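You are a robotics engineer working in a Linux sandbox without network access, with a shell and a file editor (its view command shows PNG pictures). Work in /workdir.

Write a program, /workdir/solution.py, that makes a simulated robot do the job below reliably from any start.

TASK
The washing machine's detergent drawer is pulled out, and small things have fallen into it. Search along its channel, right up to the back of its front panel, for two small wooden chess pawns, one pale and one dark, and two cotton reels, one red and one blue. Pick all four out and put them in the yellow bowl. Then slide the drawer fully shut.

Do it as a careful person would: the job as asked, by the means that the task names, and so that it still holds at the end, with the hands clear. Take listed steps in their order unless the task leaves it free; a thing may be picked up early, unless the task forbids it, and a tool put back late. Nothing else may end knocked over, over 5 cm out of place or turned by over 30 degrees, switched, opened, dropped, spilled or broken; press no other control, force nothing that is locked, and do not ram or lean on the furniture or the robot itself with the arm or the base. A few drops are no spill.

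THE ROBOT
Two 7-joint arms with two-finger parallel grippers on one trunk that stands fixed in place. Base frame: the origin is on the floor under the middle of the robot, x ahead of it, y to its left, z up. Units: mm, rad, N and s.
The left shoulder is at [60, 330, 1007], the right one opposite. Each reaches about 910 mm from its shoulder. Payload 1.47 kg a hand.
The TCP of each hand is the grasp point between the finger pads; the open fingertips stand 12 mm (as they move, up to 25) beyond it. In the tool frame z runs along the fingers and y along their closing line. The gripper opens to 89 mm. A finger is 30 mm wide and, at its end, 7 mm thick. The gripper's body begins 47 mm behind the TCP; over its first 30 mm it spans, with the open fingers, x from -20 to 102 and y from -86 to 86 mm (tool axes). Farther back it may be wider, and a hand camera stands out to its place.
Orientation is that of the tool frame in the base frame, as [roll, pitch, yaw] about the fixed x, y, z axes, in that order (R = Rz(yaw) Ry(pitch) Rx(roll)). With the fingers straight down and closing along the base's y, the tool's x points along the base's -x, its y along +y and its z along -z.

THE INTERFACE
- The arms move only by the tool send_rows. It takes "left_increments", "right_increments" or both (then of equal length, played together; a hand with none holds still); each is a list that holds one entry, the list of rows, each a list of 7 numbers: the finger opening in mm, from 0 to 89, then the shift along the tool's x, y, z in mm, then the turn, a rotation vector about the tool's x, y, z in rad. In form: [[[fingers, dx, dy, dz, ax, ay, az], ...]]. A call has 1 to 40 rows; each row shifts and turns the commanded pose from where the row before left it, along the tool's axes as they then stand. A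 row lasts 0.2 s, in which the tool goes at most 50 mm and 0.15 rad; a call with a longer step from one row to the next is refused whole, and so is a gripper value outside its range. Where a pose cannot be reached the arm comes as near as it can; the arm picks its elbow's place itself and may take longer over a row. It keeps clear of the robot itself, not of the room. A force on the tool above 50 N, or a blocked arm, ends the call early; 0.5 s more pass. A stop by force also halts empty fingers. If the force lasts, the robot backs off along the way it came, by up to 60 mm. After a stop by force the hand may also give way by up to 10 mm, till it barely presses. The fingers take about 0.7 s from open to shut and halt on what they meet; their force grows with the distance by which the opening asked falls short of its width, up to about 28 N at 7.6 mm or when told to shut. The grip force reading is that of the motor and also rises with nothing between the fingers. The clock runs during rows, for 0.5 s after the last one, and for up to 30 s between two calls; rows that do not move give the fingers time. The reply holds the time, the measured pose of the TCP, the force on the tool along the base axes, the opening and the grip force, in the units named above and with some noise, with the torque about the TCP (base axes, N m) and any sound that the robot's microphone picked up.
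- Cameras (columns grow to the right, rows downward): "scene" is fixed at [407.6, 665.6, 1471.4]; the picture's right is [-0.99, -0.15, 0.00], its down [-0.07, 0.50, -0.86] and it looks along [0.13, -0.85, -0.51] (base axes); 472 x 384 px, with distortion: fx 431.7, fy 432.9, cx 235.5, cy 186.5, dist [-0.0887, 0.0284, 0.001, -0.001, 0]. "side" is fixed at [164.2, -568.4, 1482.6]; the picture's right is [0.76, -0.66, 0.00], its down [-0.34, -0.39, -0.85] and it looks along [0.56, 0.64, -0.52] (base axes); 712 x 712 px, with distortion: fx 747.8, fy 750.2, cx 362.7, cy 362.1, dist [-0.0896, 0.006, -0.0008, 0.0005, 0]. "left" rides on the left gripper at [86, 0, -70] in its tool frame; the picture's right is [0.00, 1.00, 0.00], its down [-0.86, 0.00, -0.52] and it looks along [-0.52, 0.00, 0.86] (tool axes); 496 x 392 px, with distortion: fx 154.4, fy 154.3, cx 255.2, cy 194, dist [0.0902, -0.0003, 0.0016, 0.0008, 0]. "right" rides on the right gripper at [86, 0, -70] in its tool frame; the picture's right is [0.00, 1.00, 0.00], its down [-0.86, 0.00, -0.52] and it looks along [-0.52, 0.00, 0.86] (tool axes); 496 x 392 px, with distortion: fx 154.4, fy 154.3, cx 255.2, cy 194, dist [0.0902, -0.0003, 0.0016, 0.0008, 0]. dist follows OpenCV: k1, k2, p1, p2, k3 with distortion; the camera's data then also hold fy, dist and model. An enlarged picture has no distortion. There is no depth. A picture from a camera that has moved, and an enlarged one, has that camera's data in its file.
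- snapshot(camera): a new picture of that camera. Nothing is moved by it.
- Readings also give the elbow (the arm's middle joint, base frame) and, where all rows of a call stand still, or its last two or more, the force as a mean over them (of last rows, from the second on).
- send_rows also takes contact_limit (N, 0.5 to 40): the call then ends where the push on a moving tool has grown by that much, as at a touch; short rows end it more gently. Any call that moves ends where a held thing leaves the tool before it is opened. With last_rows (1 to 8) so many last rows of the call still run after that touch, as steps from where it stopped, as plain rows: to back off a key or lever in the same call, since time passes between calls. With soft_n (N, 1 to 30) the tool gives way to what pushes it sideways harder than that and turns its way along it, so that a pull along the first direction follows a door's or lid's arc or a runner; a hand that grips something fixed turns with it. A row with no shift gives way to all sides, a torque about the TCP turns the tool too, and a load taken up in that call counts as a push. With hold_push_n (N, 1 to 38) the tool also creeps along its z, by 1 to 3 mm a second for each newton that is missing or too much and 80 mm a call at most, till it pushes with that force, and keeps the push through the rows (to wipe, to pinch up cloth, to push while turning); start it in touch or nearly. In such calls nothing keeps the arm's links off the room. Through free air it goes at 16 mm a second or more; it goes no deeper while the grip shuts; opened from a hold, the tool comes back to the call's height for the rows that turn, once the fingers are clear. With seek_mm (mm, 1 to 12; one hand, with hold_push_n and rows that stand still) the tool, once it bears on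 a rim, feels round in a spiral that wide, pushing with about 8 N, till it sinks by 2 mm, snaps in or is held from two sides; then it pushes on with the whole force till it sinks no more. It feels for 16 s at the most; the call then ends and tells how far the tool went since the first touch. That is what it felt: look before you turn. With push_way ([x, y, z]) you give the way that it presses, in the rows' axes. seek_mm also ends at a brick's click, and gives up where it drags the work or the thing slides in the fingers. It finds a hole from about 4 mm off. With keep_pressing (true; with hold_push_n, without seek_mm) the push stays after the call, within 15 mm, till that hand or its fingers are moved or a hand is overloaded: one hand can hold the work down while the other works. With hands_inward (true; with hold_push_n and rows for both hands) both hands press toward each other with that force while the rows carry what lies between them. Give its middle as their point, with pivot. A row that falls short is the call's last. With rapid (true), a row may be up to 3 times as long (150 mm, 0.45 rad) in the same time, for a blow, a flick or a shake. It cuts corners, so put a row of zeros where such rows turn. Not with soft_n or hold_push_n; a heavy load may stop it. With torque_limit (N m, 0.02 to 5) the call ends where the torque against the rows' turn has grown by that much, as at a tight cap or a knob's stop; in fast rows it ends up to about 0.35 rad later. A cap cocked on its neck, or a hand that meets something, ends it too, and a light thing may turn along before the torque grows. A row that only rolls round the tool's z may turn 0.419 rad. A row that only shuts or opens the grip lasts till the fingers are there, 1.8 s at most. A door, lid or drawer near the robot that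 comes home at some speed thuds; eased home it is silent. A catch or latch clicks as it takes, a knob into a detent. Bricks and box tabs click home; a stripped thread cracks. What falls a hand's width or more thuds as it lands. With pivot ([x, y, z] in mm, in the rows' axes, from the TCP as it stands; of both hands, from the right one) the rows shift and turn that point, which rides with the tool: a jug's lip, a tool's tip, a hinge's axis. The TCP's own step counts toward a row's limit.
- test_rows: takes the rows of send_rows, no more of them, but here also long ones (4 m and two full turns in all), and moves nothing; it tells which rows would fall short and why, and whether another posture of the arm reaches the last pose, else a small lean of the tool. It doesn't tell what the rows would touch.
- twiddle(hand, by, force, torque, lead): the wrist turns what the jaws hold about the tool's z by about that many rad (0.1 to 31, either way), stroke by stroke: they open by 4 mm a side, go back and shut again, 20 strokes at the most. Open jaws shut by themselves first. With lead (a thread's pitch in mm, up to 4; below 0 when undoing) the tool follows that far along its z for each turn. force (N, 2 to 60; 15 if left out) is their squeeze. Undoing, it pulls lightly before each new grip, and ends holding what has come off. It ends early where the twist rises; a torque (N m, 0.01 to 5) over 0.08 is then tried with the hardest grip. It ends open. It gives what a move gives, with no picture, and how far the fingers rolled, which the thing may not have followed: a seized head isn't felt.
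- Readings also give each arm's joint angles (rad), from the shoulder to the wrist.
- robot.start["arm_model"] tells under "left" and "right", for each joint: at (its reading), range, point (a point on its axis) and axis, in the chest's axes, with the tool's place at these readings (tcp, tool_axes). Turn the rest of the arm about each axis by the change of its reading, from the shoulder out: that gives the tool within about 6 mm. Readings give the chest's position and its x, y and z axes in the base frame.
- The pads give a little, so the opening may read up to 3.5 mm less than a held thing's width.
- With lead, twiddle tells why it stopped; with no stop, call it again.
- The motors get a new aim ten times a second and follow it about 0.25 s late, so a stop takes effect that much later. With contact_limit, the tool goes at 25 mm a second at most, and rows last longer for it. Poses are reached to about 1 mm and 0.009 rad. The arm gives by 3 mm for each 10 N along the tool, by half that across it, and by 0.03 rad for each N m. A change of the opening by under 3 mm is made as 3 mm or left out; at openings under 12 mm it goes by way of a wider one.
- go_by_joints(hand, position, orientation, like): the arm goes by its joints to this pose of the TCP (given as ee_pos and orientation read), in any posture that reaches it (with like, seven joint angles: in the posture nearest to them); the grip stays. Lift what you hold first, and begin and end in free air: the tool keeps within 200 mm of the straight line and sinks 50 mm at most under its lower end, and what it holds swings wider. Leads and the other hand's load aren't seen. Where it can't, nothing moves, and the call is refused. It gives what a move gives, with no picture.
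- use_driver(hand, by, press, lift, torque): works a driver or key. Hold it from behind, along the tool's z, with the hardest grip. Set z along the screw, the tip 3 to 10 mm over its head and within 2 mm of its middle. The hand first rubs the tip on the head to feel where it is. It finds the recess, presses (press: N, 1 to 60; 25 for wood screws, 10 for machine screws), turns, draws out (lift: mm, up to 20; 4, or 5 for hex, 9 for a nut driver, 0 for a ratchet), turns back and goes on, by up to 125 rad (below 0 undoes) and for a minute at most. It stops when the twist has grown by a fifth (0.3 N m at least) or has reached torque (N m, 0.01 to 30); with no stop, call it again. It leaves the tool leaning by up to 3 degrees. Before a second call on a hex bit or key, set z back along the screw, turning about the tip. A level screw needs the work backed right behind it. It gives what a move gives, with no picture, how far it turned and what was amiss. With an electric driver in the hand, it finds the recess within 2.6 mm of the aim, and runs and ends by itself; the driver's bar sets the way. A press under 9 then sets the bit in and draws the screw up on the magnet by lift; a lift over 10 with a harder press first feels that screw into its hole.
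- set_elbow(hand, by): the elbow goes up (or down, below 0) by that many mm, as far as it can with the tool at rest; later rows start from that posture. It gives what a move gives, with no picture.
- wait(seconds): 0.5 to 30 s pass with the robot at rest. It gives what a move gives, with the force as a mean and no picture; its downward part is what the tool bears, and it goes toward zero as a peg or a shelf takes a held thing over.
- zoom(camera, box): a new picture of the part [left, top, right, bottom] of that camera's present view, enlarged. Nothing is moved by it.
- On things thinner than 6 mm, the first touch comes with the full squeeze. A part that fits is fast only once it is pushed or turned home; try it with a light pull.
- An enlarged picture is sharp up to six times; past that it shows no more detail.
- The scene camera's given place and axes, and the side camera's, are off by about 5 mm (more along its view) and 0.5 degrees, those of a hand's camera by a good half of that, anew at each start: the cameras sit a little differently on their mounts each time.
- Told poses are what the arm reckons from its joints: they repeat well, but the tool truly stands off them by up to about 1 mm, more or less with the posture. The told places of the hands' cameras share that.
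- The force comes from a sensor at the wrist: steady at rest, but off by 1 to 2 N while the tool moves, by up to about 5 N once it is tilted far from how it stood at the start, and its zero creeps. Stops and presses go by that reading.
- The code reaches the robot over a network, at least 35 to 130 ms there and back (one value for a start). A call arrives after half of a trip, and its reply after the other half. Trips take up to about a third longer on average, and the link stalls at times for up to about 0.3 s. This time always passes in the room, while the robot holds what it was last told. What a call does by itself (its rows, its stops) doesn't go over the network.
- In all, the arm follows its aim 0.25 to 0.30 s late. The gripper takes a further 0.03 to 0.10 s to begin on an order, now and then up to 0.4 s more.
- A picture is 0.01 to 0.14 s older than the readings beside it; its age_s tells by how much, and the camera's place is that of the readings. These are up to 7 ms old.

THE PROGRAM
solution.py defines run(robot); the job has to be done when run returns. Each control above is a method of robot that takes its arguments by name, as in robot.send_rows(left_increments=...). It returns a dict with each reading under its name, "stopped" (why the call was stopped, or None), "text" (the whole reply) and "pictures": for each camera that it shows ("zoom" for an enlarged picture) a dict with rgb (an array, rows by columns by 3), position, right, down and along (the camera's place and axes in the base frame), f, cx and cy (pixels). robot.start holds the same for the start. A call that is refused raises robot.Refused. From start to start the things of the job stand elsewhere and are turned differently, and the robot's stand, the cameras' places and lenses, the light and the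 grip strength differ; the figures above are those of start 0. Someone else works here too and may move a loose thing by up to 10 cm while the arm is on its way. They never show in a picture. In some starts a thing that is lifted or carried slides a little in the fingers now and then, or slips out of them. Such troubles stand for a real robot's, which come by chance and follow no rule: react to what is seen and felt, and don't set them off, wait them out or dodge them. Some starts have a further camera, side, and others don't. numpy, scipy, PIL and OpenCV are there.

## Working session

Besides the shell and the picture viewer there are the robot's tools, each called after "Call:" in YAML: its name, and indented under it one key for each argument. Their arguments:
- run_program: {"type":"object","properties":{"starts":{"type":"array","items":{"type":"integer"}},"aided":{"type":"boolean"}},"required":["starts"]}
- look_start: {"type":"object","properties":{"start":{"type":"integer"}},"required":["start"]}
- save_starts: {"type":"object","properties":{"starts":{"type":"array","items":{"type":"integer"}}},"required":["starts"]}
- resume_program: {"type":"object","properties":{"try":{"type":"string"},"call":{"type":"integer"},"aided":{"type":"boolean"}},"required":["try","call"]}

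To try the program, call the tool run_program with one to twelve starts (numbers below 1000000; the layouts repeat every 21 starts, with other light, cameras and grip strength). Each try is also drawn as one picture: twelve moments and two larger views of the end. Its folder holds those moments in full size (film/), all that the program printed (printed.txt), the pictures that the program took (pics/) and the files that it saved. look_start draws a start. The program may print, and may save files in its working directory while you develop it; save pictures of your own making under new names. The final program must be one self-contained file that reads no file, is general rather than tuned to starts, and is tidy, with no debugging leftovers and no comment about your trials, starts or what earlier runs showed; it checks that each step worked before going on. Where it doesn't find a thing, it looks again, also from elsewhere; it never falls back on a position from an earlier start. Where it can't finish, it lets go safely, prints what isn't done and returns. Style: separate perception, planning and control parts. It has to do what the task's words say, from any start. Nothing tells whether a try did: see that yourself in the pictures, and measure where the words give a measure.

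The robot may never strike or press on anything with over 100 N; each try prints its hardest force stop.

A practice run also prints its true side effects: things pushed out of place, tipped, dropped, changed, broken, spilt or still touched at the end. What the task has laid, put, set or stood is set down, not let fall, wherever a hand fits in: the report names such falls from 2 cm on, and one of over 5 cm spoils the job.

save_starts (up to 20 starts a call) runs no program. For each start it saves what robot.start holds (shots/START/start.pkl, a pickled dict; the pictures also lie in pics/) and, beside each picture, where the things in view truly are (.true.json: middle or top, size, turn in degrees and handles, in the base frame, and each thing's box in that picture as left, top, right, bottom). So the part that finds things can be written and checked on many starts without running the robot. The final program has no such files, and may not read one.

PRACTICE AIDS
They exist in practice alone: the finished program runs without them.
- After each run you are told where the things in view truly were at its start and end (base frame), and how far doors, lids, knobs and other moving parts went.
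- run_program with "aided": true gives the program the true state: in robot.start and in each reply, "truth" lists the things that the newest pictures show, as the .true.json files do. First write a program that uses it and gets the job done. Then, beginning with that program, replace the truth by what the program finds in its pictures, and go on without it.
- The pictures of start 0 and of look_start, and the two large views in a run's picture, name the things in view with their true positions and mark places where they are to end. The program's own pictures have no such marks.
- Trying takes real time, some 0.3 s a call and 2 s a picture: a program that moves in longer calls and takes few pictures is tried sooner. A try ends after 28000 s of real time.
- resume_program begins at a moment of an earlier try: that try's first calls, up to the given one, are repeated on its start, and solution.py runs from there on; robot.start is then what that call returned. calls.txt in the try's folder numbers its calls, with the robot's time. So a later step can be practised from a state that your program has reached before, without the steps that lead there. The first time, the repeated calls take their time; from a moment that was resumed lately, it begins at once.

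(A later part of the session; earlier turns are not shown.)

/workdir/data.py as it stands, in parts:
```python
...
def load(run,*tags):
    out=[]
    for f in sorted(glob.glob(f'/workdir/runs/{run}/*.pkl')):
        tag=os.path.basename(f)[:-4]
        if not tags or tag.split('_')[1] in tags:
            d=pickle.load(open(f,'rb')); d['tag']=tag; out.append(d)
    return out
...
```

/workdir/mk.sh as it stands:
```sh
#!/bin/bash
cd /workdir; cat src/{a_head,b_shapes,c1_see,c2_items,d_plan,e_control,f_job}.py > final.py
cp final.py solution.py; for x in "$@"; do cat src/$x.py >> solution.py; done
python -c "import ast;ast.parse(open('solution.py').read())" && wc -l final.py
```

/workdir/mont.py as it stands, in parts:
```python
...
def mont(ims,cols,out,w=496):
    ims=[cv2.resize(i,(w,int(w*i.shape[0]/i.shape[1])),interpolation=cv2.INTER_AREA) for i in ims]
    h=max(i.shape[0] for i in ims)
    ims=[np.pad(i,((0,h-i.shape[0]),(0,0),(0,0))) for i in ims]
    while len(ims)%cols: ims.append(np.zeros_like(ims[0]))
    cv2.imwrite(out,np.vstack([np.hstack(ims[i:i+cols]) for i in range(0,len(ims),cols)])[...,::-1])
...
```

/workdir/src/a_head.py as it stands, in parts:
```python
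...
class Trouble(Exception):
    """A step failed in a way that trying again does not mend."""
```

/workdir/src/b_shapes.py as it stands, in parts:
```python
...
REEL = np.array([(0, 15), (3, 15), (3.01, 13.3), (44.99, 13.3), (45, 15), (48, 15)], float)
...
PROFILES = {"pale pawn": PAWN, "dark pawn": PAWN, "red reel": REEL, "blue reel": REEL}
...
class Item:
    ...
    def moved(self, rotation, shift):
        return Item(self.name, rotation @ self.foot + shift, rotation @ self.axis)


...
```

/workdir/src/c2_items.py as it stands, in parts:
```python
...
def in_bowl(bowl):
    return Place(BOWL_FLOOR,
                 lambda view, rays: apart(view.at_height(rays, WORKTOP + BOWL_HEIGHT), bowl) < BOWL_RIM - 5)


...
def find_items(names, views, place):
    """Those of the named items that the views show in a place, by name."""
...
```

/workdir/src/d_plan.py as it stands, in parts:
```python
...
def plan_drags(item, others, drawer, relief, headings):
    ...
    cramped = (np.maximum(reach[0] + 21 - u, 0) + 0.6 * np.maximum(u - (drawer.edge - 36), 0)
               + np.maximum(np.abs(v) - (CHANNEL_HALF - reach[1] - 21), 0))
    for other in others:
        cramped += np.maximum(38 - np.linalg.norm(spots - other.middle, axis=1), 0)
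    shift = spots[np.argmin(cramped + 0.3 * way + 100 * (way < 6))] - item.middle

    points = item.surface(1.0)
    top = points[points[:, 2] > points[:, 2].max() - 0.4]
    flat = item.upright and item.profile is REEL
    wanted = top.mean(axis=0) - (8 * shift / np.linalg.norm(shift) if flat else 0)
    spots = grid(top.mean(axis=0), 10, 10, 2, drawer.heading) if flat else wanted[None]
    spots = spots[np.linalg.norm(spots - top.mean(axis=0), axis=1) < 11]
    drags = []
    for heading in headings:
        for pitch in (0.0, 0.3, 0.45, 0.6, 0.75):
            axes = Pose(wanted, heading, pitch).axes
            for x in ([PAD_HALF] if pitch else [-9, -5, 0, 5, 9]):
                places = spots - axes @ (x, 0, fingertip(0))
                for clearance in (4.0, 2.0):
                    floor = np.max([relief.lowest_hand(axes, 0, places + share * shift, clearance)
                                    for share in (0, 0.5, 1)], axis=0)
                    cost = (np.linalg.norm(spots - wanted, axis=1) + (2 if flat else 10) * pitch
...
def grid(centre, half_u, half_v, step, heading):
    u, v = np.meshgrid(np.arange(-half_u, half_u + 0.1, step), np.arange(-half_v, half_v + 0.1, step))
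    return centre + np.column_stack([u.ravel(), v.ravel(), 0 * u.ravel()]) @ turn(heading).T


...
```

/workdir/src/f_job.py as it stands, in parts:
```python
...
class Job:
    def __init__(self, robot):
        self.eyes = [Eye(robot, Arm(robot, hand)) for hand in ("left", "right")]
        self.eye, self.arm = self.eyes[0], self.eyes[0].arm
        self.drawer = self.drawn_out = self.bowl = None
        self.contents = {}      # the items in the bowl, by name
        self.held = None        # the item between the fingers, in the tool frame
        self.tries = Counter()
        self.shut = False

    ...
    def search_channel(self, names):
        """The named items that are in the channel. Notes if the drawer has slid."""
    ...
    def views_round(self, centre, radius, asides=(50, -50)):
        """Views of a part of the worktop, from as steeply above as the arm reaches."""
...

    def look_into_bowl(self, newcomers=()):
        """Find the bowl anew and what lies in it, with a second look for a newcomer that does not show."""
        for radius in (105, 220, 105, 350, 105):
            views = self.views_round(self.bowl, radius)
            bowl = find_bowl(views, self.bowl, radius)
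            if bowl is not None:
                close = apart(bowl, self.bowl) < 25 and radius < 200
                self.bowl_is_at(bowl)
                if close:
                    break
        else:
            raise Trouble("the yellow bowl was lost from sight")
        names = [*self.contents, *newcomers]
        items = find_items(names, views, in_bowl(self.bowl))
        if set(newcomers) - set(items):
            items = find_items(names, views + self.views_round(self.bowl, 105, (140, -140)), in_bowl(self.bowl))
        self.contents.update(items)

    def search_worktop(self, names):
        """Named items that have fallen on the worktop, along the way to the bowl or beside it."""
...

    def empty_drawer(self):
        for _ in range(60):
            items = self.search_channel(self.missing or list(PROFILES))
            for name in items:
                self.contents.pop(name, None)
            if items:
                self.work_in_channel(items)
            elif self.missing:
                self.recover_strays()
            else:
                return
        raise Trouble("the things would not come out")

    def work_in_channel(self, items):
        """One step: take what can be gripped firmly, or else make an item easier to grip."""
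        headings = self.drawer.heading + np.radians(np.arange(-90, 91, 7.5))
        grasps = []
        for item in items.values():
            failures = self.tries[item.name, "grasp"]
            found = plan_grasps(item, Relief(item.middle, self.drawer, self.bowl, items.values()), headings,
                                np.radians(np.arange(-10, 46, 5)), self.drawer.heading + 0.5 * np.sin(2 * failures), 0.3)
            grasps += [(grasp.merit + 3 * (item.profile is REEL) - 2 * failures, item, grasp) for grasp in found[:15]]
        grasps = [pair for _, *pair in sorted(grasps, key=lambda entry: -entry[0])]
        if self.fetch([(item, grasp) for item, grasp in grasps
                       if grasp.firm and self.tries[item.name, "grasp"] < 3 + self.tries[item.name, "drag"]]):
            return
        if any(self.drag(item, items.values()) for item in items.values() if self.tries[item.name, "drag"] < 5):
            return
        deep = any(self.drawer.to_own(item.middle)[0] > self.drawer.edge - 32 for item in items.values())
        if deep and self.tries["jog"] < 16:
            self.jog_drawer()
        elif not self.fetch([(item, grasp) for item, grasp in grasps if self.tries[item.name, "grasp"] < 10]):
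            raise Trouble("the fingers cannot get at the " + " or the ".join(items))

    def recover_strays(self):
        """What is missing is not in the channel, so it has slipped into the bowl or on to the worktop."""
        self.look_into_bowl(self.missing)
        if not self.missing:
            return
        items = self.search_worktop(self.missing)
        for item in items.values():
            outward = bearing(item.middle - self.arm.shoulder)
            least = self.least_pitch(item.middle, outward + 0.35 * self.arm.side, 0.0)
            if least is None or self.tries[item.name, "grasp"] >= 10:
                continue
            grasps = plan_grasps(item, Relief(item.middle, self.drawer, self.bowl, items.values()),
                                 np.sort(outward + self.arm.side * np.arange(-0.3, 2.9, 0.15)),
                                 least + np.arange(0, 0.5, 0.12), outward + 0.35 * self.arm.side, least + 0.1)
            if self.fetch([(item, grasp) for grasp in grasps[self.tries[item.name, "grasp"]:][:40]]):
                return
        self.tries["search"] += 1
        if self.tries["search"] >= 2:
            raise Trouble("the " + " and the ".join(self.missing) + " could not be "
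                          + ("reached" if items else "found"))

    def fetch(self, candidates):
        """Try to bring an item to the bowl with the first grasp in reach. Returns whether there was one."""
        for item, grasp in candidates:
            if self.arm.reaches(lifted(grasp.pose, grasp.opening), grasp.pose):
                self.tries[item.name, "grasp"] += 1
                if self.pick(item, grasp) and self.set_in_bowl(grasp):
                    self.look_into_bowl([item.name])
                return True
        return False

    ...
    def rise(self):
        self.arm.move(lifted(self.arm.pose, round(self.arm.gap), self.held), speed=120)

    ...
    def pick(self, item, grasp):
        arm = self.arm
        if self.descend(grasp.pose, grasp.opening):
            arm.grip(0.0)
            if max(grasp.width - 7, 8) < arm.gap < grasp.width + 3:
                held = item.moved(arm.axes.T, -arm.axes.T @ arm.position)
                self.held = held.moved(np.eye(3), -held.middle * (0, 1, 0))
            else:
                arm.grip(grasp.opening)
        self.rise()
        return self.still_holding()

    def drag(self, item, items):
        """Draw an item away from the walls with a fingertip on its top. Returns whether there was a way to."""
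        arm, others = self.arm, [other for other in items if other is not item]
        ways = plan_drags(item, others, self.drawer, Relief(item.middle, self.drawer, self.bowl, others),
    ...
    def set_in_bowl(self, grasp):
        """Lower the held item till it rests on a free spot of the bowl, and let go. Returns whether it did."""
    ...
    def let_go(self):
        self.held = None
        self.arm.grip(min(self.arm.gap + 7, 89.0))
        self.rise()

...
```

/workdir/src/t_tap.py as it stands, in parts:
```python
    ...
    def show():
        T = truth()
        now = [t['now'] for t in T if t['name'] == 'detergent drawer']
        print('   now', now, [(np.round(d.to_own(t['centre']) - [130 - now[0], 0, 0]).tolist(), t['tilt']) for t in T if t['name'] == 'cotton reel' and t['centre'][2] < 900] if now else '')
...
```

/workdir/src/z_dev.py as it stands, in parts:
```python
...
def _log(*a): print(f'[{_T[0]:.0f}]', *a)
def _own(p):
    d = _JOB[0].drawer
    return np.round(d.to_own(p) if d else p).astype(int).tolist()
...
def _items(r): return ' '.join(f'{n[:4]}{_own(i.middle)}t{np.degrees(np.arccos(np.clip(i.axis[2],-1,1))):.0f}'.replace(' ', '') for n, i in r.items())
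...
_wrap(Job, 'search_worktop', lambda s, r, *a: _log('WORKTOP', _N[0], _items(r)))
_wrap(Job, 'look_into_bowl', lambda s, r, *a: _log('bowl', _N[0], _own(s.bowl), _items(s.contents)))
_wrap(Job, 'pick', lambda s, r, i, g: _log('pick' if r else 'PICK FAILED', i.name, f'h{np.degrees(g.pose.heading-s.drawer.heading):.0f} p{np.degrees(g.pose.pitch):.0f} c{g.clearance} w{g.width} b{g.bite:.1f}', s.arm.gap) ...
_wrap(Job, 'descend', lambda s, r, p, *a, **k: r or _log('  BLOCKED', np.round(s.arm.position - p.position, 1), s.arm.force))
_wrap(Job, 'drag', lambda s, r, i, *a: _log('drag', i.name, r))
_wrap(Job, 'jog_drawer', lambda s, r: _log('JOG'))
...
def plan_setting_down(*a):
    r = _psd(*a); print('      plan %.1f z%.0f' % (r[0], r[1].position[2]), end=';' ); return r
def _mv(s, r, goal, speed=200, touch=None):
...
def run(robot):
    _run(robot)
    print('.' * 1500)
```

View /workdir/runs/013_start3/film.png

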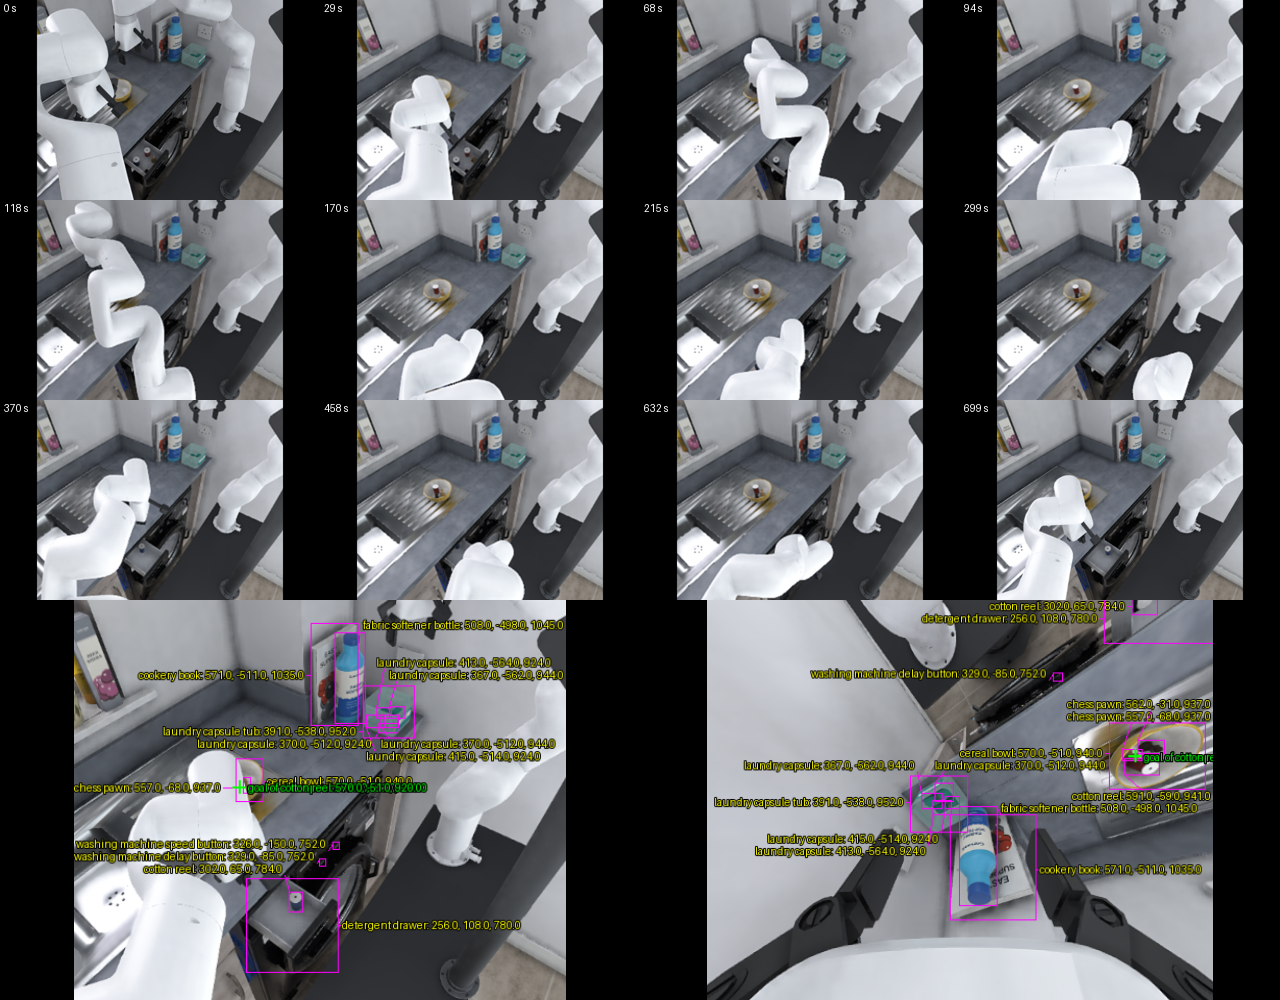

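```bash
cd /workdir && python - <<'E'
import re
p='src/d_plan.py'; s=open(p).read()
old=s[s.index("    flat = item.upright and item.profile is REEL\n    wanted"):s.index("    drags = []\n")]
new='''    flat, forward = item.upright and item.profile is REEL, shift / np.linalg.norm(shift)
    wanted = top.mean(axis=0) - 8 * forward * flat
    spots = wanted[None]
    if flat:    # touched ahead of its middle, a standing reel would tip rather than slide
        offsets = grid(np.zeros(3), 10, 10, 2, drawer.heading)
        spots = top.mean(axis=0) + offsets[(np.linalg.norm(offsets, axis=1) < 11) & (offsets @ forward < 1)]
'''
s=s.replace(old,new); open(p,'w').write(s)

p='src/f_job.py'; s=open(p).read()
s=s.replace('''        self.contents = {}      # the items in the bowl, by name
''','''        self.contents = {}      # the items in the bowl as they were last seen or set down, by name
        self.in_sight = set()   # the names of those that the last look into the bowl showed
''')
old=s[s.index("    def look_into_bowl("):s.index("        for radius in (105, 220")]
s=s.replace(old,'''    def look_into_bowl(self, strays=()):
        """Find the bowl anew and what lies in it, with a second look if something does not show."""
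''')
s=s.replace('''        names = [*self.contents, *newcomers]
        items = find_items(names, views, in_bowl(self.bowl))
        if set(newcomers) - set(items):
            items = find_items(names, views + self.views_round(self.bowl, 105, (140, -140)), in_bowl(self.bowl))
        self.contents.update(items)
''','''        names = sorted({*self.contents, *strays})
        items = find_items(names, views, in_bowl(self.bowl))
        if len(items) < len(names):
            items = find_items(names, views + self.views_round(self.bowl, 105, (140, -140)), in_bowl(self.bowl))
        self.contents.update(items)
        self.in_sight = set(items)
''')
old=s[s.index("    def empty_drawer("):s.index("    def work_in_channel(")]
s=s.replace(old,'''    def empty_drawer(self):
        for _ in range(80):
            items = self.search_channel(self.missing or list(PROFILES))
            if items:
                self.not_in_bowl(items)
                self.work_in_channel(items)
            elif len(self.in_sight) == len(PROFILES) or self.account_for_strays():
                return
        raise Trouble("the things would not come out")

    def not_in_bowl(self, names):
        self.contents = {name: item for name, item in self.contents.items() if name not in names}
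        self.in_sight -= set(names)

''')
old=s[s.index("    def recover_strays("):s.index("        for item in items.values():\n            outward")]
s=s.replace(old,'''    def account_for_strays(self):
        """Look in the bowl and on the worktop for what has not shown. Returns whether all is in the bowl."""
        self.look_into_bowl(PROFILES)
        strays = [name for name in PROFILES if name not in self.in_sight]
        items = self.search_worktop(strays) if strays else {}
        self.not_in_bowl(items)
        if not self.missing:
            return True
''')
s=s.replace('''grasps[self.tries[item.name, "grasp"]:][:40]]):
                return
''','''grasps[self.tries[item.name, "grasp"]:][:40]]):
                return False
''')
s=s.replace('''                          + ("reached" if items else "found"))
''','''                          + ("reached" if items else "found"))
        return False
''')
s=s.replace('''                if self.pick(item, grasp) and self.set_in_bowl(grasp):
                    self.look_into_bowl([item.name])
''','''                if self.pick(item, grasp) and self.set_in_bowl(grasp):
                    self.look_into_bowl([item.name])
''')
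s=s.replace('''            self.rise()
        self.let_go()
        return True
''','''            self.rise()
        if self.held:
            self.contents[self.held.name] = self.held.moved(arm.axes, arm.position)
        self.let_go()
        return True
''')
s=s.replace('''"drag"] < 5''','''"drag"] < 8''').replace('''["jog"] < 16''','''["jog"] < 24''')
open(p,'w').write(s)
p='src/z_dev.py'; s=open(p).read()
s=s.replace("_own(s.bowl), _items(s.contents))","_own(s.bowl), _items(s.contents), 'UNSEEN' * (len(s.contents) - len(s.in_sight)))")
s=s.replace("_log('drag', i.name, r)","r and _log('drag', i.name)").replace("print('.' * 1500)","print('.' * 2500)")
s=s.replace("print('      plan %.1f z%.0f' % (r[0], r[1].position[2]), end=';' ); return r","print('  plan %.1f z%.0f' % (r[0], r[1].position[2]), end=';' ); return r")
open(p,'w').write(s)
E
sed -n '/def work_in_channel/,/def account/p' src/f_job.py; ./mk.sh z_dev
```

```text
    def work_in_channel(self, items):
        """One step: take what can be gripped firmly, or else make an item easier to grip."""
        headings = self.drawer.heading + np.radians(np.arange(-90, 91, 7.5))
        grasps = []
        for item in items.values():
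            failures = self.tries[item.name, "grasp"]
            found = plan_grasps(item, Relief(item.middle, self.drawer, self.bowl, items.values()), headings,
                                np.radians(np.arange(-10, 46, 5)), self.drawer.heading + 0.5 * np.sin(2 * failures), 0.3)
            grasps += [(grasp.merit + 3 * (item.profile is REEL) - 2 * failures, item, grasp) for grasp in found[:15]]
        grasps = [pair for _, *pair in sorted(grasps, key=lambda entry: -entry[0])]
        if self.fetch([(item, grasp) for item, grasp in grasps
                       if grasp.firm and self.tries[item.name, "grasp"] < 3 + self.tries[item.name, "drag"]]):
            return
        if any(self.drag(item, items.values()) for item in items.values() if self.tries[item.name, "drag"] < 8):
            return
        deep = any(self.drawer.to_own(item.middle)[0] > self.drawer.edge - 32 for item in items.values())
        if deep and self.tries["jog"] < 24:
            self.jog_drawer()
        elif not self.fetch([(item, grasp) for item, grasp in grasps if self.tries[item.name, "grasp"] < 10]):
            raise Trouble("the fingers cannot get at the " + " or the ".join(items))

    def account_for_strays(self):
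1279 final.py
```

Call:
run_program:
  starts: [10,8,14,18,1,11]

```text
start 10: the program ran to its end; ended at 268 s after 195 calls; force stops 0; side effects: none; picture: runs/014_start10/film.png
truly, at the start (base frame, mm): chess pawn middle [451.0, 9.0, 780.0], turned -48.0 degrees; cereal bowl middle [789.0, 73.0, 940.0], turned -166.0 degrees; chess pawn middle [401.0, 45.0, 780.0], turned 94.0 degrees; cotton reel middle [487.0, 34.0, 784.0], turned -48.0 degrees; cotton reel middle [447.0, 79.0, 784.0], turned -48.0 degrees; detergent drawer middle [432.0, 29.0, 780.0], slid to 130.0 (shut 0.0, open 130.0)
truly, at the end (base frame, mm): chess pawn middle [772.0, 91.0, 937.0], turned -104.0 degrees; cereal bowl middle [788.0, 73.0, 940.0], turned -168.0 degrees; chess pawn middle [789.0, 48.0, 940.0], turned 102.0 degrees; cotton reel middle [777.0, 66.0, 932.0], turned -68.0 degrees; cotton reel middle [813.0, 84.0, 945.0], turned -103.0 degrees; detergent drawer middle [529.0, 115.0, 780.0], slid to 0.0 (shut 0.0, open 130.0); washing machine delay button middle [618.0, -60.0, 752.0], slid to -0.0 (shut 0.0, open 2.0); washing machine speed button middle [661.0, -109.0, 752.0], slid to -0.0 (shut 0.0, open 2.0); washing machine start button middle [704.0, -157.0, 752.0], slid to -0.0 (shut 0.0, open 2.0)
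truly, parts that move: detergent drawer slides from 0 (shut) to 130 (open) mm: 130 at the start, 0 to 130 on the way, 0 at the end; washing machine delay button slides from 0 (shut) to 2 (open) mm: -0 at the start, -0 to -0 on the way, -0 at the end; washing machine speed button slides from 0 (shut) to 2 (open) mm: -0 at the start, -0 to -0 on the way, -0 at the end; washing machine start button slides from 0 (shut) to 2 (open) mm: -0 at the start, -0 to -0 on the way, -0 at the end; washing machine programme dial turns from 0 (shut) to 315 (open) degrees: 0 at the start, 0 to 0 on the way, 0 at the end; washer door turns from 0 (shut) to 125 (open) degrees: 0 at the start, 0 to 0 on the way, 0 at the end
....................................................................................................................................................................................................................................................................................................................................................................................................................................................................................................................................................................................................................................................................................................................................................................................................................................................................................................................................................................................................................................................................................................................................................................................................................................................................................................................................................................................................................................................................................................................................................................................................................................................................................................................................................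...............................................................................................................................................................................................................................................................................................................................................................................................................................................................................................................................................................................................................................................................................................................................................................................................................................................

start 8: the program ran to its end; ended at 58 s after 55 calls; force stops 0; side effects: none; picture: runs/014_start8/film.png
truly, at the start (base frame, mm): chess pawn middle [410.0, -41.0, 780.0], turned 26.0 degrees; cereal bowl middle [829.0, 23.0, 940.0], turned -167.0 degrees; chess pawn middle [420.0, 52.0, 780.0], turned 163.0 degrees; cotton reel middle [468.0, -28.0, 784.0], turned -94.0 degrees; cotton reel middle [472.0, 32.0, 784.0], turned -94.0 degrees; detergent drawer middle [426.0, 7.0, 780.0], slid to 130.0 (shut 0.0, open 130.0)
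truly, at the end (base frame, mm): chess pawn middle [410.0, -41.0, 780.0], turned 26.0 degrees; cereal bowl middle [829.0, 23.0, 940.0], turned -167.0 degrees; chess pawn middle [420.0, 52.0, 780.0], turned 163.0 degrees; cotton reel middle [468.0, -28.0, 784.0], turned -94.0 degrees; cotton reel middle [472.0, 32.0, 784.0], turned -94.0 degrees; detergent drawer middle [426.0, 7.0, 780.0], slid to 130.0 (shut 0.0, open 130.0)
truly, parts that move: detergent drawer slides from 0 (shut) to 130 (open) mm: 130 at the start, 130 to 130 on the way, 130 at the end
.......................................................................................................................................................................................................................................................................................................................................................................................................................................................................................................................................................................................................................................................................................................................................................................................................................................................................................................................................................................................................................................................................................................................................................................................................................................................................................................................................................................................................................................................................................................................................................................................................................................................................................................................................................................................................................................................................................................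............................................................................................................................................................................................................................................................................................................................................................................................................................................................................................................................................................................................................................................................................................

start 14: the program ran to its end; ended at 286 s after 156 calls; force stops 0; side effects: none; picture: runs/014_start14/film.png
truly, at the start (base frame, mm): chess pawn middle [281.0, 17.0, 780.0], turned 72.0 degrees; cereal bowl middle [615.0, -105.0, 940.0], turned 15.0 degrees; chess pawn middle [294.0, 104.0, 780.0], turned 59.0 degrees; cotton reel middle [337.0, 32.0, 784.0], turned -91.0 degrees; cotton reel middle [338.0, 92.0, 784.0], turned -91.0 degrees; detergent drawer middle [294.0, 65.0, 780.0], slid to 130.0 (shut 0.0, open 130.0); washing machine delay button middle [370.0, -127.0, 752.0], slid to -0.0 (shut 0.0, open 2.0)
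truly, at the end (base frame, mm): chess pawn middle [627.0, -129.0, 940.0], turned 22.0 degrees; cereal bowl middle [615.0, -105.0, 940.0], turned 15.0 degrees; chess pawn middle [605.0, -126.0, 937.0], turned 56.0 degrees; cotton reel middle [634.0, -96.0, 941.0], turned -44.0 degrees; cotton reel middle [600.0, -91.0, 941.0], turned -152.0 degrees; detergent drawer middle [424.0, 62.0, 780.0], slid to -0.0 (shut 0.0, open 130.0); washing machine delay button middle [370.0, -127.0, 752.0], slid to -0.0 (shut 0.0, open 2.0); washing machine speed button middle [369.0, -192.0, 752.0], slid to -0.0 (shut 0.0, open 2.0); washing machine start button middle [367.0, -257.0, 752.0], slid to -0.0 (shut 0.0, open 2.0)
truly, parts that move: detergent drawer slides from 0 (shut) to 130 (open) mm: 130 at the start, -0 to 130 on the way, -0 at the end; washing machine delay button slides from 0 (shut) to 2 (open) mm: -0 at the start, -0 to -0 on the way, -0 at the end; washing machine speed button slides from 0 (shut) to 2 (open) mm: -0 at the start, -0 to -0 on the way, -0 at the end; washing machine start button slides from 0 (shut) to 2 (open) mm: -0 at the start, -0 to -0 on the way, -0 at the end; washing machine programme dial turns from 0 (shut) to 315 (open) degrees: 0 at the start, 0 to 0 on the way, 0 at the end; washer door turns from 0 (shut) to 125 (open) degrees: 0 at the start, 0 to 0 on the way, 0 at the end
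................................................................................................................................................................................................................................................................................................................................................................................................................................................................................................................................................................................................................................................................................................................................................................................................................................................................................................................................................................................................................................................................................................................................................................................................................................................................................................................................................................................................................................................................................................................................................................................................................................................................................................................................................................................................................................................................................................................................................................................................................................................................................................................................................................................................................................................................................................................................................................................................................................................................................................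...................................................................................................

start 18: the program ran to its end; ended at 386 s after 235 calls; force stops 0; side effects: none; picture: runs/014_start18/film.png
truly, at the start (base frame, mm): chess pawn middle [395.0, -50.0, 780.0], turned -92.0 degrees; cereal bowl middle [702.0, -82.0, 940.0], turned -126.0 degrees; chess pawn middle [396.0, 0.0, 780.0], turned -92.0 degrees; cotton reel middle [445.0, -72.0, 784.0], turned 142.0 degrees; cotton reel middle [440.0, 4.0, 784.0], turned -92.0 degrees; detergent drawer middle [395.0, -23.0, 780.0], slid to 130.0 (shut 0.0, open 130.0)
truly, at the end (base frame, mm): chess pawn middle [700.0, -61.0, 937.0], turned -87.0 degrees; cereal bowl middle [701.0, -82.0, 940.0], turned -125.0 degrees; chess pawn middle [677.0, -75.0, 937.0], turned -125.0 degrees; cotton reel middle [693.0, -102.0, 941.0], turned -176.0 degrees; cotton reel middle [725.0, -80.0, 941.0], turned -152.0 degrees; detergent drawer middle [525.0, -26.0, 780.0], slid to -0.0 (shut 0.0, open 130.0); washing machine delay button middle [469.0, -215.0, 752.0], slid to -0.0 (shut 0.0, open 2.0); washing machine speed button middle [468.0, -280.0, 752.0], slid to -0.0 (shut 0.0, open 2.0); washing machine start button middle [466.0, -345.0, 752.0], slid to -0.0 (shut 0.0, open 2.0)
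truly, parts that move: detergent drawer slides from 0 (shut) to 130 (open) mm: 130 at the start, -0 to 130 on the way, -0 at the end; washing machine delay button slides from 0 (shut) to 2 (open) mm: -0 at the start, -0 to -0 on the way, -0 at the end; washing machine speed button slides from 0 (shut) to 2 (open) mm: -0 at the start, -0 to -0 on the way, -0 at the end; washing machine start button slides from 0 (shut) to 2 (open) mm: -0 at the start, -0 to -0 on the way, -0 at the end; washing machine programme dial turns from 0 (shut) to 315 (open) degrees: 0 at the start, 0 to 0 on the way, 0 at the end; washer door turns from 0 (shut) to 125 (open) degrees: 0 at the start, 0 to 0 on the way, 0 at the end
..................................................................................................................................................................................................................................................................................................................................................................................................................................................................................................................................................................................................................................................................................................................................................................................................................................................................................................................................................................................................................................................................................................................................................................................................................................................................................................................................................................................................................................................................................................................................................................................................................................................................................................................................................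.................................................................................................................................................................................................................................................................................................................................................................................................................................................................................................................................................................................................................................................................................................................................................................................................................................................

start 1: the program ran to its end; ended at 303 s after 212 calls; force stops 0; side effects: none; picture: runs/014_start1/film.png
truly, at the start (base frame, mm): chess pawn middle [336.0, 112.0, 780.0], turned -91.0 degrees; cereal bowl middle [855.0, 100.0, 940.0], turned 142.0 degrees; chess pawn middle [335.0, 185.0, 780.0], turned 112.0 degrees; cotton reel middle [378.0, 106.0, 784.0], turned -91.0 degrees; cotton reel middle [379.0, 166.0, 784.0], turned -91.0 degrees; detergent drawer middle [335.0, 139.0, 780.0], slid to 130.0 (shut 0.0, open 130.0)
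truly, at the end (base frame, mm): chess pawn middle [829.0, 90.0, 937.0], turned -83.0 degrees; cereal bowl middle [849.0, 100.0, 940.0], turned 143.0 degrees; chess pawn middle [854.0, 79.0, 937.0], turned 140.0 degrees; cotton reel middle [871.0, 101.0, 941.0], turned -53.0 degrees; cotton reel middle [852.0, 124.0, 941.0], turned -146.0 degrees; detergent drawer middle [465.0, 137.0, 780.0], slid to -0.0 (shut 0.0, open 130.0); washing machine delay button middle [412.0, -52.0, 752.0], slid to -0.0 (shut 0.0, open 2.0); washing machine speed button middle [411.0, -117.0, 752.0], slid to -0.0 (shut 0.0, open 2.0); laundry capsule middle [464.0, -478.0, 944.0], turned -91.0 degrees; laundry capsule middle [463.0, -528.0, 944.0], turned -91.0 degrees; laundry capsule middle [464.0, -478.0, 924.0], turned -91.0 degrees; fabric softener bottle middle [602.0, -460.0, 1045.0], turned -101.0 degrees; laundry capsule tub middle [487.0, -503.0, 952.0], turned -91.0 degrees; washing machine start button middle [410.0, -182.0, 752.0], slid to -0.0 (shut 0.0, open 2.0); laundry capsule middle [510.0, -479.0, 924.0], turned -91.0 degrees; laundry capsule middle [509.0, -529.0, 924.0], turned -91.0 degrees
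truly, parts that move: detergent drawer slides from 0 (shut) to 130 (open) mm: 130 at the start, -0 to 130 on the way, -0 at the end; washing machine delay button slides from 0 (shut) to 2 (open) mm: -0 at the start, -0 to -0 on the way, -0 at the end; washing machine speed button slides from 0 (shut) to 2 (open) mm: -0 at the start, -0 to -0 on the way, -0 at the end; washing machine start button slides from 0 (shut) to 2 (open) mm: -0 at the start, -0 to -0 on the way, -0 at the end; washing machine programme dial turns from 0 (shut) to 315 (open) degrees: 0 at the start, 0 to 0 on the way, 0 at the end; washer door turns from 0 (shut) to 125 (open) degrees: 0 at the start, 0 to 0 on the way, 0 at the end; kitchen tap lever turns from 0 (shut) to 28 (open) degrees: -0 at the start, -0 to -0 on the way, -0 at the end
.................................................................................................................................................................................................................................................................................................................................................................................................................................................................................................................................................................................................................................................................................................................................................................................................................................................................................................................................................................................................................................................................................................................................................................................................................................................................................................................................................................................................................................................................................................................................................................................................................................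..................................................................................................................................................................................................................................................................................................................................................................................................................................................................................................................................................................................................................................................................................................................................................................................................................................................................................................................................................................

start 11: the program ran to its end; ended at 58 s after 51 calls; force stops 0; side effects: none; picture: runs/014_start11/film.png
truly, at the start (base frame, mm): chess pawn middle [354.0, -110.0, 780.0], turned -16.0 degrees; cereal bowl middle [657.0, -94.0, 940.0], turned -69.0 degrees; chess pawn middle [370.0, -40.0, 780.0], turned -93.0 degrees; cotton reel middle [423.0, -89.0, 784.0], turned 17.0 degrees; cotton reel middle [413.0, -38.0, 784.0], turned -93.0 degrees; detergent drawer middle [367.0, -63.0, 780.0], slid to 130.0 (shut 0.0, open 130.0)
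truly, at the end (base frame, mm): chess pawn middle [354.0, -110.0, 780.0], turned -16.0 degrees; cereal bowl middle [657.0, -94.0, 940.0], turned -69.0 degrees; chess pawn middle [370.0, -40.0, 780.0], turned -93.0 degrees; cotton reel middle [423.0, -89.0, 784.0], turned 17.0 degrees; cotton reel middle [413.0, -38.0, 784.0], turned -93.0 degrees; detergent drawer middle [367.0, -63.0, 780.0], slid to 130.0 (shut 0.0, open 130.0)
truly, parts that move: detergent drawer slides from 0 (shut) to 130 (open) mm: 130 at the start, 130 to 130 on the way, 130 at the end
..................................................................................................................................................................................................................................................................................................................................................................................................................................................................................................................................................................................................................................................................................................................................................................................................................................................................................................................................................................................................................................................................................................................................................................................................................................................................................................................................................................................................................................................................................................................................................................................................................................................................................................................................................................................................................................................................................................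.................................................................................................................................................................................................................................................................................................................................................................................................................................................................................................................................................................................................................................................................................................
```

```bash
cd /workdir; for s in 8 11 10 14 18 1; do echo == $s; grep -v '^\.\.\.' runs/014_start$s/printed.txt | cut -c1-200; done
```

```text
== 8
[1] survey 1 [[131.0, 310.0, 808.0]]
[4] survey 2 [824.0, 24.0, 910.0]
[16]   NOT THERE left [ -6.9 -26.  -41.2] 0.71
[20]   NOT THERE left [ 10.4  65.3 -40.2] -1.28
[22]   NOT THERE left [ 31.9 -22.  -40.2] -0.28
[25]   NOT THERE left [ 40.8  88.  -40.2] -0.88
[33]   NOT THERE left [ -6.3 -27.5 -43.1] 0.77
[37]   NOT THERE left [  9.5  59.9 -39.9] -1.15
[49]   NOT THERE left [ -6.9 -25.2 -40.1] 0.7
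[52]   NOT THERE left [ 10.5  66.8 -40.1] -1.3
[55]   NOT THERE left [ 32.  -20.5 -40.1] -0.3
[58]   NOT THERE left [ 40.9  89.5 -40.1] -0.9
Stopped, because the drawer could not be measured. Not done: the pale pawn is not in the bowl; the dark pawn is not in the bowl; the red reel is not in the bowl; the blue reel is not in the bowl; the 
== 11
[2] survey 1 [[132.0, 309.0, 808.0]]
[5] survey 2 [659.0, -98.0, 910.0]
[16]   NOT THERE left [ -6.5 -25.  -39.4] 0.7
[20]   NOT THERE left [ 11.9  64.6 -38.3] -1.28
[22]   NOT THERE left [ 33.1 -22.5 -38.3] -0.28
[26]   NOT THERE left [ 42.5  87.3 -38.3] -0.88
[34]   NOT THERE left [ -7.4 -24.7 -39.5] 0.7
[37]   NOT THERE left [ 10.5  66.8 -39.5] -1.3
[49]   NOT THERE left [ -6.3 -24.4 -39.4] 0.7
[53]   NOT THERE left [ 11.4  66.  -39.2] -1.29
Stopped, because the drawer could not be measured. Not done: the pale pawn is not in the bowl; the dark pawn is not in the bowl; the red reel is not in the bowl; the blue reel is not in the bowl; the 
== 10
[1] survey 1 [[485.0, 34.0, 808.0], [445.0, 78.0, 808.0]]
[4] survey 2 [786.0, 75.0, 910.0]
[29] left drawer [431.2  28.2] 41.6 113.0 cal [ 2.4  0.6  2.3 -0.1 -2.1  2.5]
[36] channel 9 113.0 red[74,-30,784]t0 blue[74,30,784]t0 pale[31,-25,780]t0 dark[16,35,780]t0
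[55] pick red reel h-38 p15 c3.0 w30.0 b9.0 29.7
  plan -1.5 z965;  plan -1.5 z961;[68]   set [341, -215, 945] low -0.5 p0.86 h0.46 29.7 [-0.6  0.1  0. ]
[76] bowl 12 [327, -202, 910] red[320,-205,932]t90 
[84] channel 14 113.0 blue[75,30,784]t0 pale[31,-25,780]t0 dark[17,35,780]t0
[103] pick blue reel h38 p15 c3.0 w30.0 b9.0 29.7
  plan 10.9 z971;  plan 8.8 z968;[117]   set [354, -214, 946] low 1.2 p0.86 h0.46 29.7 [-1.  -0.3 -0.5]
[125] bowl 17 [327, -202, 910] red[314,-203,932]t90 blue[353,-212,946]t35 
[133] channel 19 113.0 pale[31,-25,780]t0 dark[17,35,780]t0
[150] pick pale pawn h0 p15 c4.0 w18.0 b10.1 16.8
  plan 20.4 z967;  plan 22.5 z974;[162]   set [325, -172, 948] low 7.7 p0.67 h0.02 16.8 [ 0.1 -1.2  0.3]
[170] bowl 22 [326, -200, 910] red[313,-201,932]t90 blue[352,-211,945]t36 pale[326,-177,937]t0 
[178] channel 24 113.0 dark[17,35,780]t0
[196] pick dark pawn h-7 p0 c2.0 w18.0 b7.5 17.6
  plan 20.0 z974;[209]   set [303, -228, 949] low 7.9 p0.61 h0.01 17.6 [-0.3 -0.7 -0.7]
[217] bowl 27 [326, -200, 910] red[313,-200,932]t90 blue[352,-210,945]t36 pale[326,-177,937]t0 dark[310,-218,940]t14 
[230] channel 31 113.0 
[255]   shut gap 4.4 True
[262]   shut gap 2.0 True
Done: both pawns and both reels are in the bowl, and the drawer is shut.
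== 14
[1] survey 1 [[340.0, 34.0, 808.0], [341.0, 94.0, 808.0]]
[4] survey 2 [616.0, -103.0, 910.0]
[27] right drawer [293.3  64.4] -1.1 112.4 cal [-1.8 -0.5 -3.1  1.1  0.8 -0.5]
[34] channel 9 112.4 red[74,-30,784]t0 blue[74,30,784]t0 pale[18,-46,780]t0 dark[30,41,780]t0
[53] pick red reel h-38 p15 c3.0 w30.0 b10.5 29.6
  plan -0.4 z966;  plan -0.3 z966;  plan -0.4 z966;[65]   set [375, -150, 943] low 2.3 p0.26 h0.04 29.2 [ 0.  -0.1 -0.1]
[72] bowl 12 [354, -161, 910] red[374,-152,941]t0 
[79] channel 14 112.4 blue[74,30,784]t0 pale[19,-46,780]t0 dark[30,40,780]t0
[99] pick blue reel h38 p15 c3.0 w30.0 b9.0 29.6
  plan 2.0 z965;  plan 2.0 z965;  plan 6.6 z969;[112]   set [339, -148, 941] low -0.3 p0.26 h-0.42 29.6 [0.3 0.  0.6]
[120] bowl 17 [354, -161, 910] red[374,-151,941]t0 blue[340,-147,941]t0 
[127] channel 19 112.4 pale[18,-46,780]t0 dark[30,40,780]t0
[146] pick dark pawn h-45 p-10 c2.0 w18.0 b8.0 17.3
  plan 11.4 z963;  plan 6.9 z959;  plan 5.5 z959;[161]   set [344, -182, 938] low 0.0 p-0.07 h-0.87 17.3 [0.2 0.  0.8]
[169] bowl 22 [354, -161, 910] red[374,-151,941]t0 blue[340,-147,941]t0 dark[346,-182,937]t0 
[177] channel 24 112.4 pale[18,-46,780]t0
[198] drag pale pawn
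[204] channel 26 112.4 pale[32,-30,780]t0
[220] pick pale pawn h0 p10 c4.0 w18.0 b9.4 16.7
  plan 28.3 z975;  plan 33.4 z977;  plan 21.2 z971;[234]   set [371, -192, 948] low 10.7 p0.17 h-0.86 16.7 [-0.3  0.4  0.4]
[243] bowl 29 [354, -161, 910] red[375,-151,942]t4 blue[340,-147,941]t0 dark[346,-183,937]t0 pale[367,-185,940]t22 
[254] channel 33 112.4 
[280]   shut gap 0.9 True
Done: both pawns and both reels are in the bowl, and the drawer is shut.
== 18
[2] survey 1 [[448.0, -74.0, 808.0], [441.0, 3.0, 808.0]]
[5] survey 2 [705.0, -86.0, 910.0]
[28] right drawer [394.2 -22.7] -1.4 112.5 cal [-2.5 -2.7 -3.7  1.2 -0.4  0.9]
[35] channel 9 112.5 red[82,-46,784]t0 blue[74,30,784]t0 pale[31,-25,780]t0 dark[32,24,780]t0
[55] pick blue reel h38 p15 c3.0 w30.0 b10.5 29.6
  plan -0.8 z966;  plan -1.3 z966;[70]   set [359, -45, 944] low -0.4 p0.56 h-0.44 29.6 [ 0.  -0.2  0.3]
[78] bowl 12 [339, -50, 910] blue[363,-48,941]t0 
[84] channel 14 112.5 red[82,-46,784]t0 pale[31,-25,780]t0 dark[32,25,780]t0
[104] PICK FAILED dark pawn h0 p15 c4.0 w18.0 b10.8 27.9
[109] channel 16 112.5 red[82,-46,784]t0 pale[31,-25,780]t0 dark[117,-6,780]t0
[126] pick pale pawn h0 p10 c4.0 w18.0 b11.6 16.8
  plan 0.5 z955;  plan 1.7 z955;[139]   set [328, -31, 939] low -0.1 p0.37 h0.02 16.8 [-0.4 -0.1  0.5]
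[146] bowl 19 [339, -50, 910] blue[363,-48,941]t0 pale[333,-31,937]t0 
[153] channel 21 112.5 red[82,-46,784]t0 dark[118,-5,780]t0
[176] drag red reel
[182] channel 23 112.5 red[78,-30,784]t0 dark[118,-6,780]t0
[199] pick red reel h-38 p25 c3.0 w30.0 b9.7 29.6
  plan 2.7 z968;  plan 7.6 z971;[211]   set [332, -70, 941] low 0.2 p0.44 h0.02 29.6 [-0.3 -0.1  0.1]
[218] bowl 26 [339, -50, 910] blue[364,-48,941]t0 pale[333,-31,937]t0 red[332,-70,941]t0 
[225] channel 28 112.5 dark[117,-6,780]t0
[262] JOG
[267] channel 30 112.5 dark[109,-6,780]t0
[304] JOG
[309] channel 32 112.5 dark[98,-5,780]t0
[326] pick dark pawn h0 p35 c2.0 w18.0 b7.6 17.2
  plan 33.5 z975;  plan 33.0 z971;  plan 36.8 z981;[337]   set [313, -41, 952] low 14.9 p0.61 h-0.43 16.8 [ 0.3  0.2 -0.5]
[345] bowl 35 [338, -50, 910] blue[363,-47,941]t0 pale[336,-29,937]t0 red[332,-70,941]t0 dark[315,-43,937]t0 
[357] channel 39 112.5 
[377]    heard: thud
[380]   shut gap 1.3 True
Done: both pawns and both reels are in the bowl, and the drawer is shut.
== 1
[2] survey 1 [[377.0, 107.0, 808.0], [378.0, 167.0, 808.0]]
[5] survey 2 [850.0, 100.0, 910.0]
[29] left drawer [334.4 139.8] -1.0 112.8 cal [ 0.1 -0.2 -1.4 -1.  -0.6 -0.2]
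[36] channel 9 112.8 red[74,-30,784]t0 blue[74,30,784]t0 pale[31,-25,780]t0 dark[29,50,780]t0
[56] pick red reel h-38 p15 c3.0 w30.0 b10.5 29.7
  plan 13.7 z970;[71]   set [572, -28, 957] low 12.2 p1.06 h0.07 29.7 [-1.4 -1.9 -2. ]
[80] bowl 12 [551, -28, 910] red[572,-28,941]t0 
[87] channel 14 112.8 blue[74,30,784]t0 pale[31,-25,780]t0 dark[29,50,780]t0
[107] pick blue reel h38 p15 c3.0 w30.0 b9.0 29.7
  plan 30.6 z976;[122]   set [549, 0, 958] low 13.0 p0.96 h0.07 29.7 [-1.1 -1.3 -0.5]
[130] bowl 17 [548, -26, 910] red[570,-29,941]t0 blue[552,-3,941]t0 
[138] channel 19 112.8 pale[31,-24,780]t0 dark[29,49,780]t0
[157] pick pale pawn h0 p15 c4.0 w18.0 b12.1 16.7
  plan 28.1 z973;[172]   set [527, -36, 956] low 15.1 p0.97 h0.08 16.7 [-0.8 -1.6 -0.5]
[180] bowl 22 [546, -26, 910] red[568,-28,941]t0 blue[550,-3,941]t0 pale[526,-37,937]t0 
[188] channel 24 112.8 dark[29,50,780]t0
[211] drag dark pawn
[219] channel 26 112.8 dark[34,32,780]t0
[238] pick dark pawn h0 p10 c3.0 w18.0 b9.4 17.3
  plan 28.2 z973;[252]   set [549, -61, 955] low 13.9 p0.87 h0.07 17.3 [-0.6 -0.9 -0.5]
[261] bowl 29 [545, -27, 910] red[568,-27,941]t0 blue[548,-4,941]t0 pale[526,-38,937]t0 dark[549,-48,937]t0 
[273] channel 33 112.8 
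[298]   shut gap 1.1 True
Done: both pawns and both reels are in the bowl, and the drawer is shut.
```

```bash
cd /workdir && cat mont.py data.py; python - <<'E'
import pickle, numpy as np
from mont import mont
ims=[pickle.load(open(f'runs/014_start{s}/{n:02d}_v.pkl','rb'))['pic']['rgb'] for s in (8,11,1,10) for n in (0,1)]
print(ims[0].shape)
mont(ims,4,'pics/m.png',496)
E
```

```text
import sys,pickle,glob,numpy as np,cv2
def mont(ims,cols,out,w=496):
    ims=[cv2.resize(i,(w,int(w*i.shape[0]/i.shape[1])),interpolation=cv2.INTER_AREA) for i in ims]
    h=max(i.shape[0] for i in ims)
    ims=[np.pad(i,((0,h-i.shape[0]),(0,0),(0,0))) for i in ims]
    while len(ims)%cols: ims.append(np.zeros_like(ims[0]))
    cv2.imwrite(out,np.vstack([np.hstack(ims[i:i+cols]) for i in range(0,len(ims),cols)])[...,::-1])
if __name__=='__main__':
    run=sys.argv[1]; ims=[]
    for n in sys.argv[2:]:
        f=glob.glob(f'runs/{run}/{int(n):02d}_*.pkl')[0]; p=pickle.load(open(f,'rb'))['pic']; print(f,p['rgb'].shape,round(p['f']))
        ims.append(np.ascontiguousarray(p['rgb']))
    mont(ims,3,'pics/m.png')
# development: load saved pictures
import pickle,glob,numpy as np,cv2,os
def build(*parts):
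    src=''.join(open(f'/workdir/src/{p}.py').read() for p in parts); import types,sys
    m=types.ModuleType('S'); sys.modules['S']=m; exec(compile(src,'S','exec'),m.__dict__); open('/tmp/S.py','w').write(src); return m
RUNS=['010_start0','010_start3','011_start1','011_start8','011_start10','011_start14','011_start15','011_start18']
def load(run,*tags):
    out=[]
    for f in sorted(glob.glob(f'/workdir/runs/{run}/*.pkl')):
        tag=os.path.basename(f)[:-4]
        if not tags or tag.split('_')[1] in tags:
            d=pickle.load(open(f,'rb')); d['tag']=tag; out.append(d)
    return out
def things(d,name): return [t for t in d['truth'] if name in t['name']]
(388, 496, 3)
```

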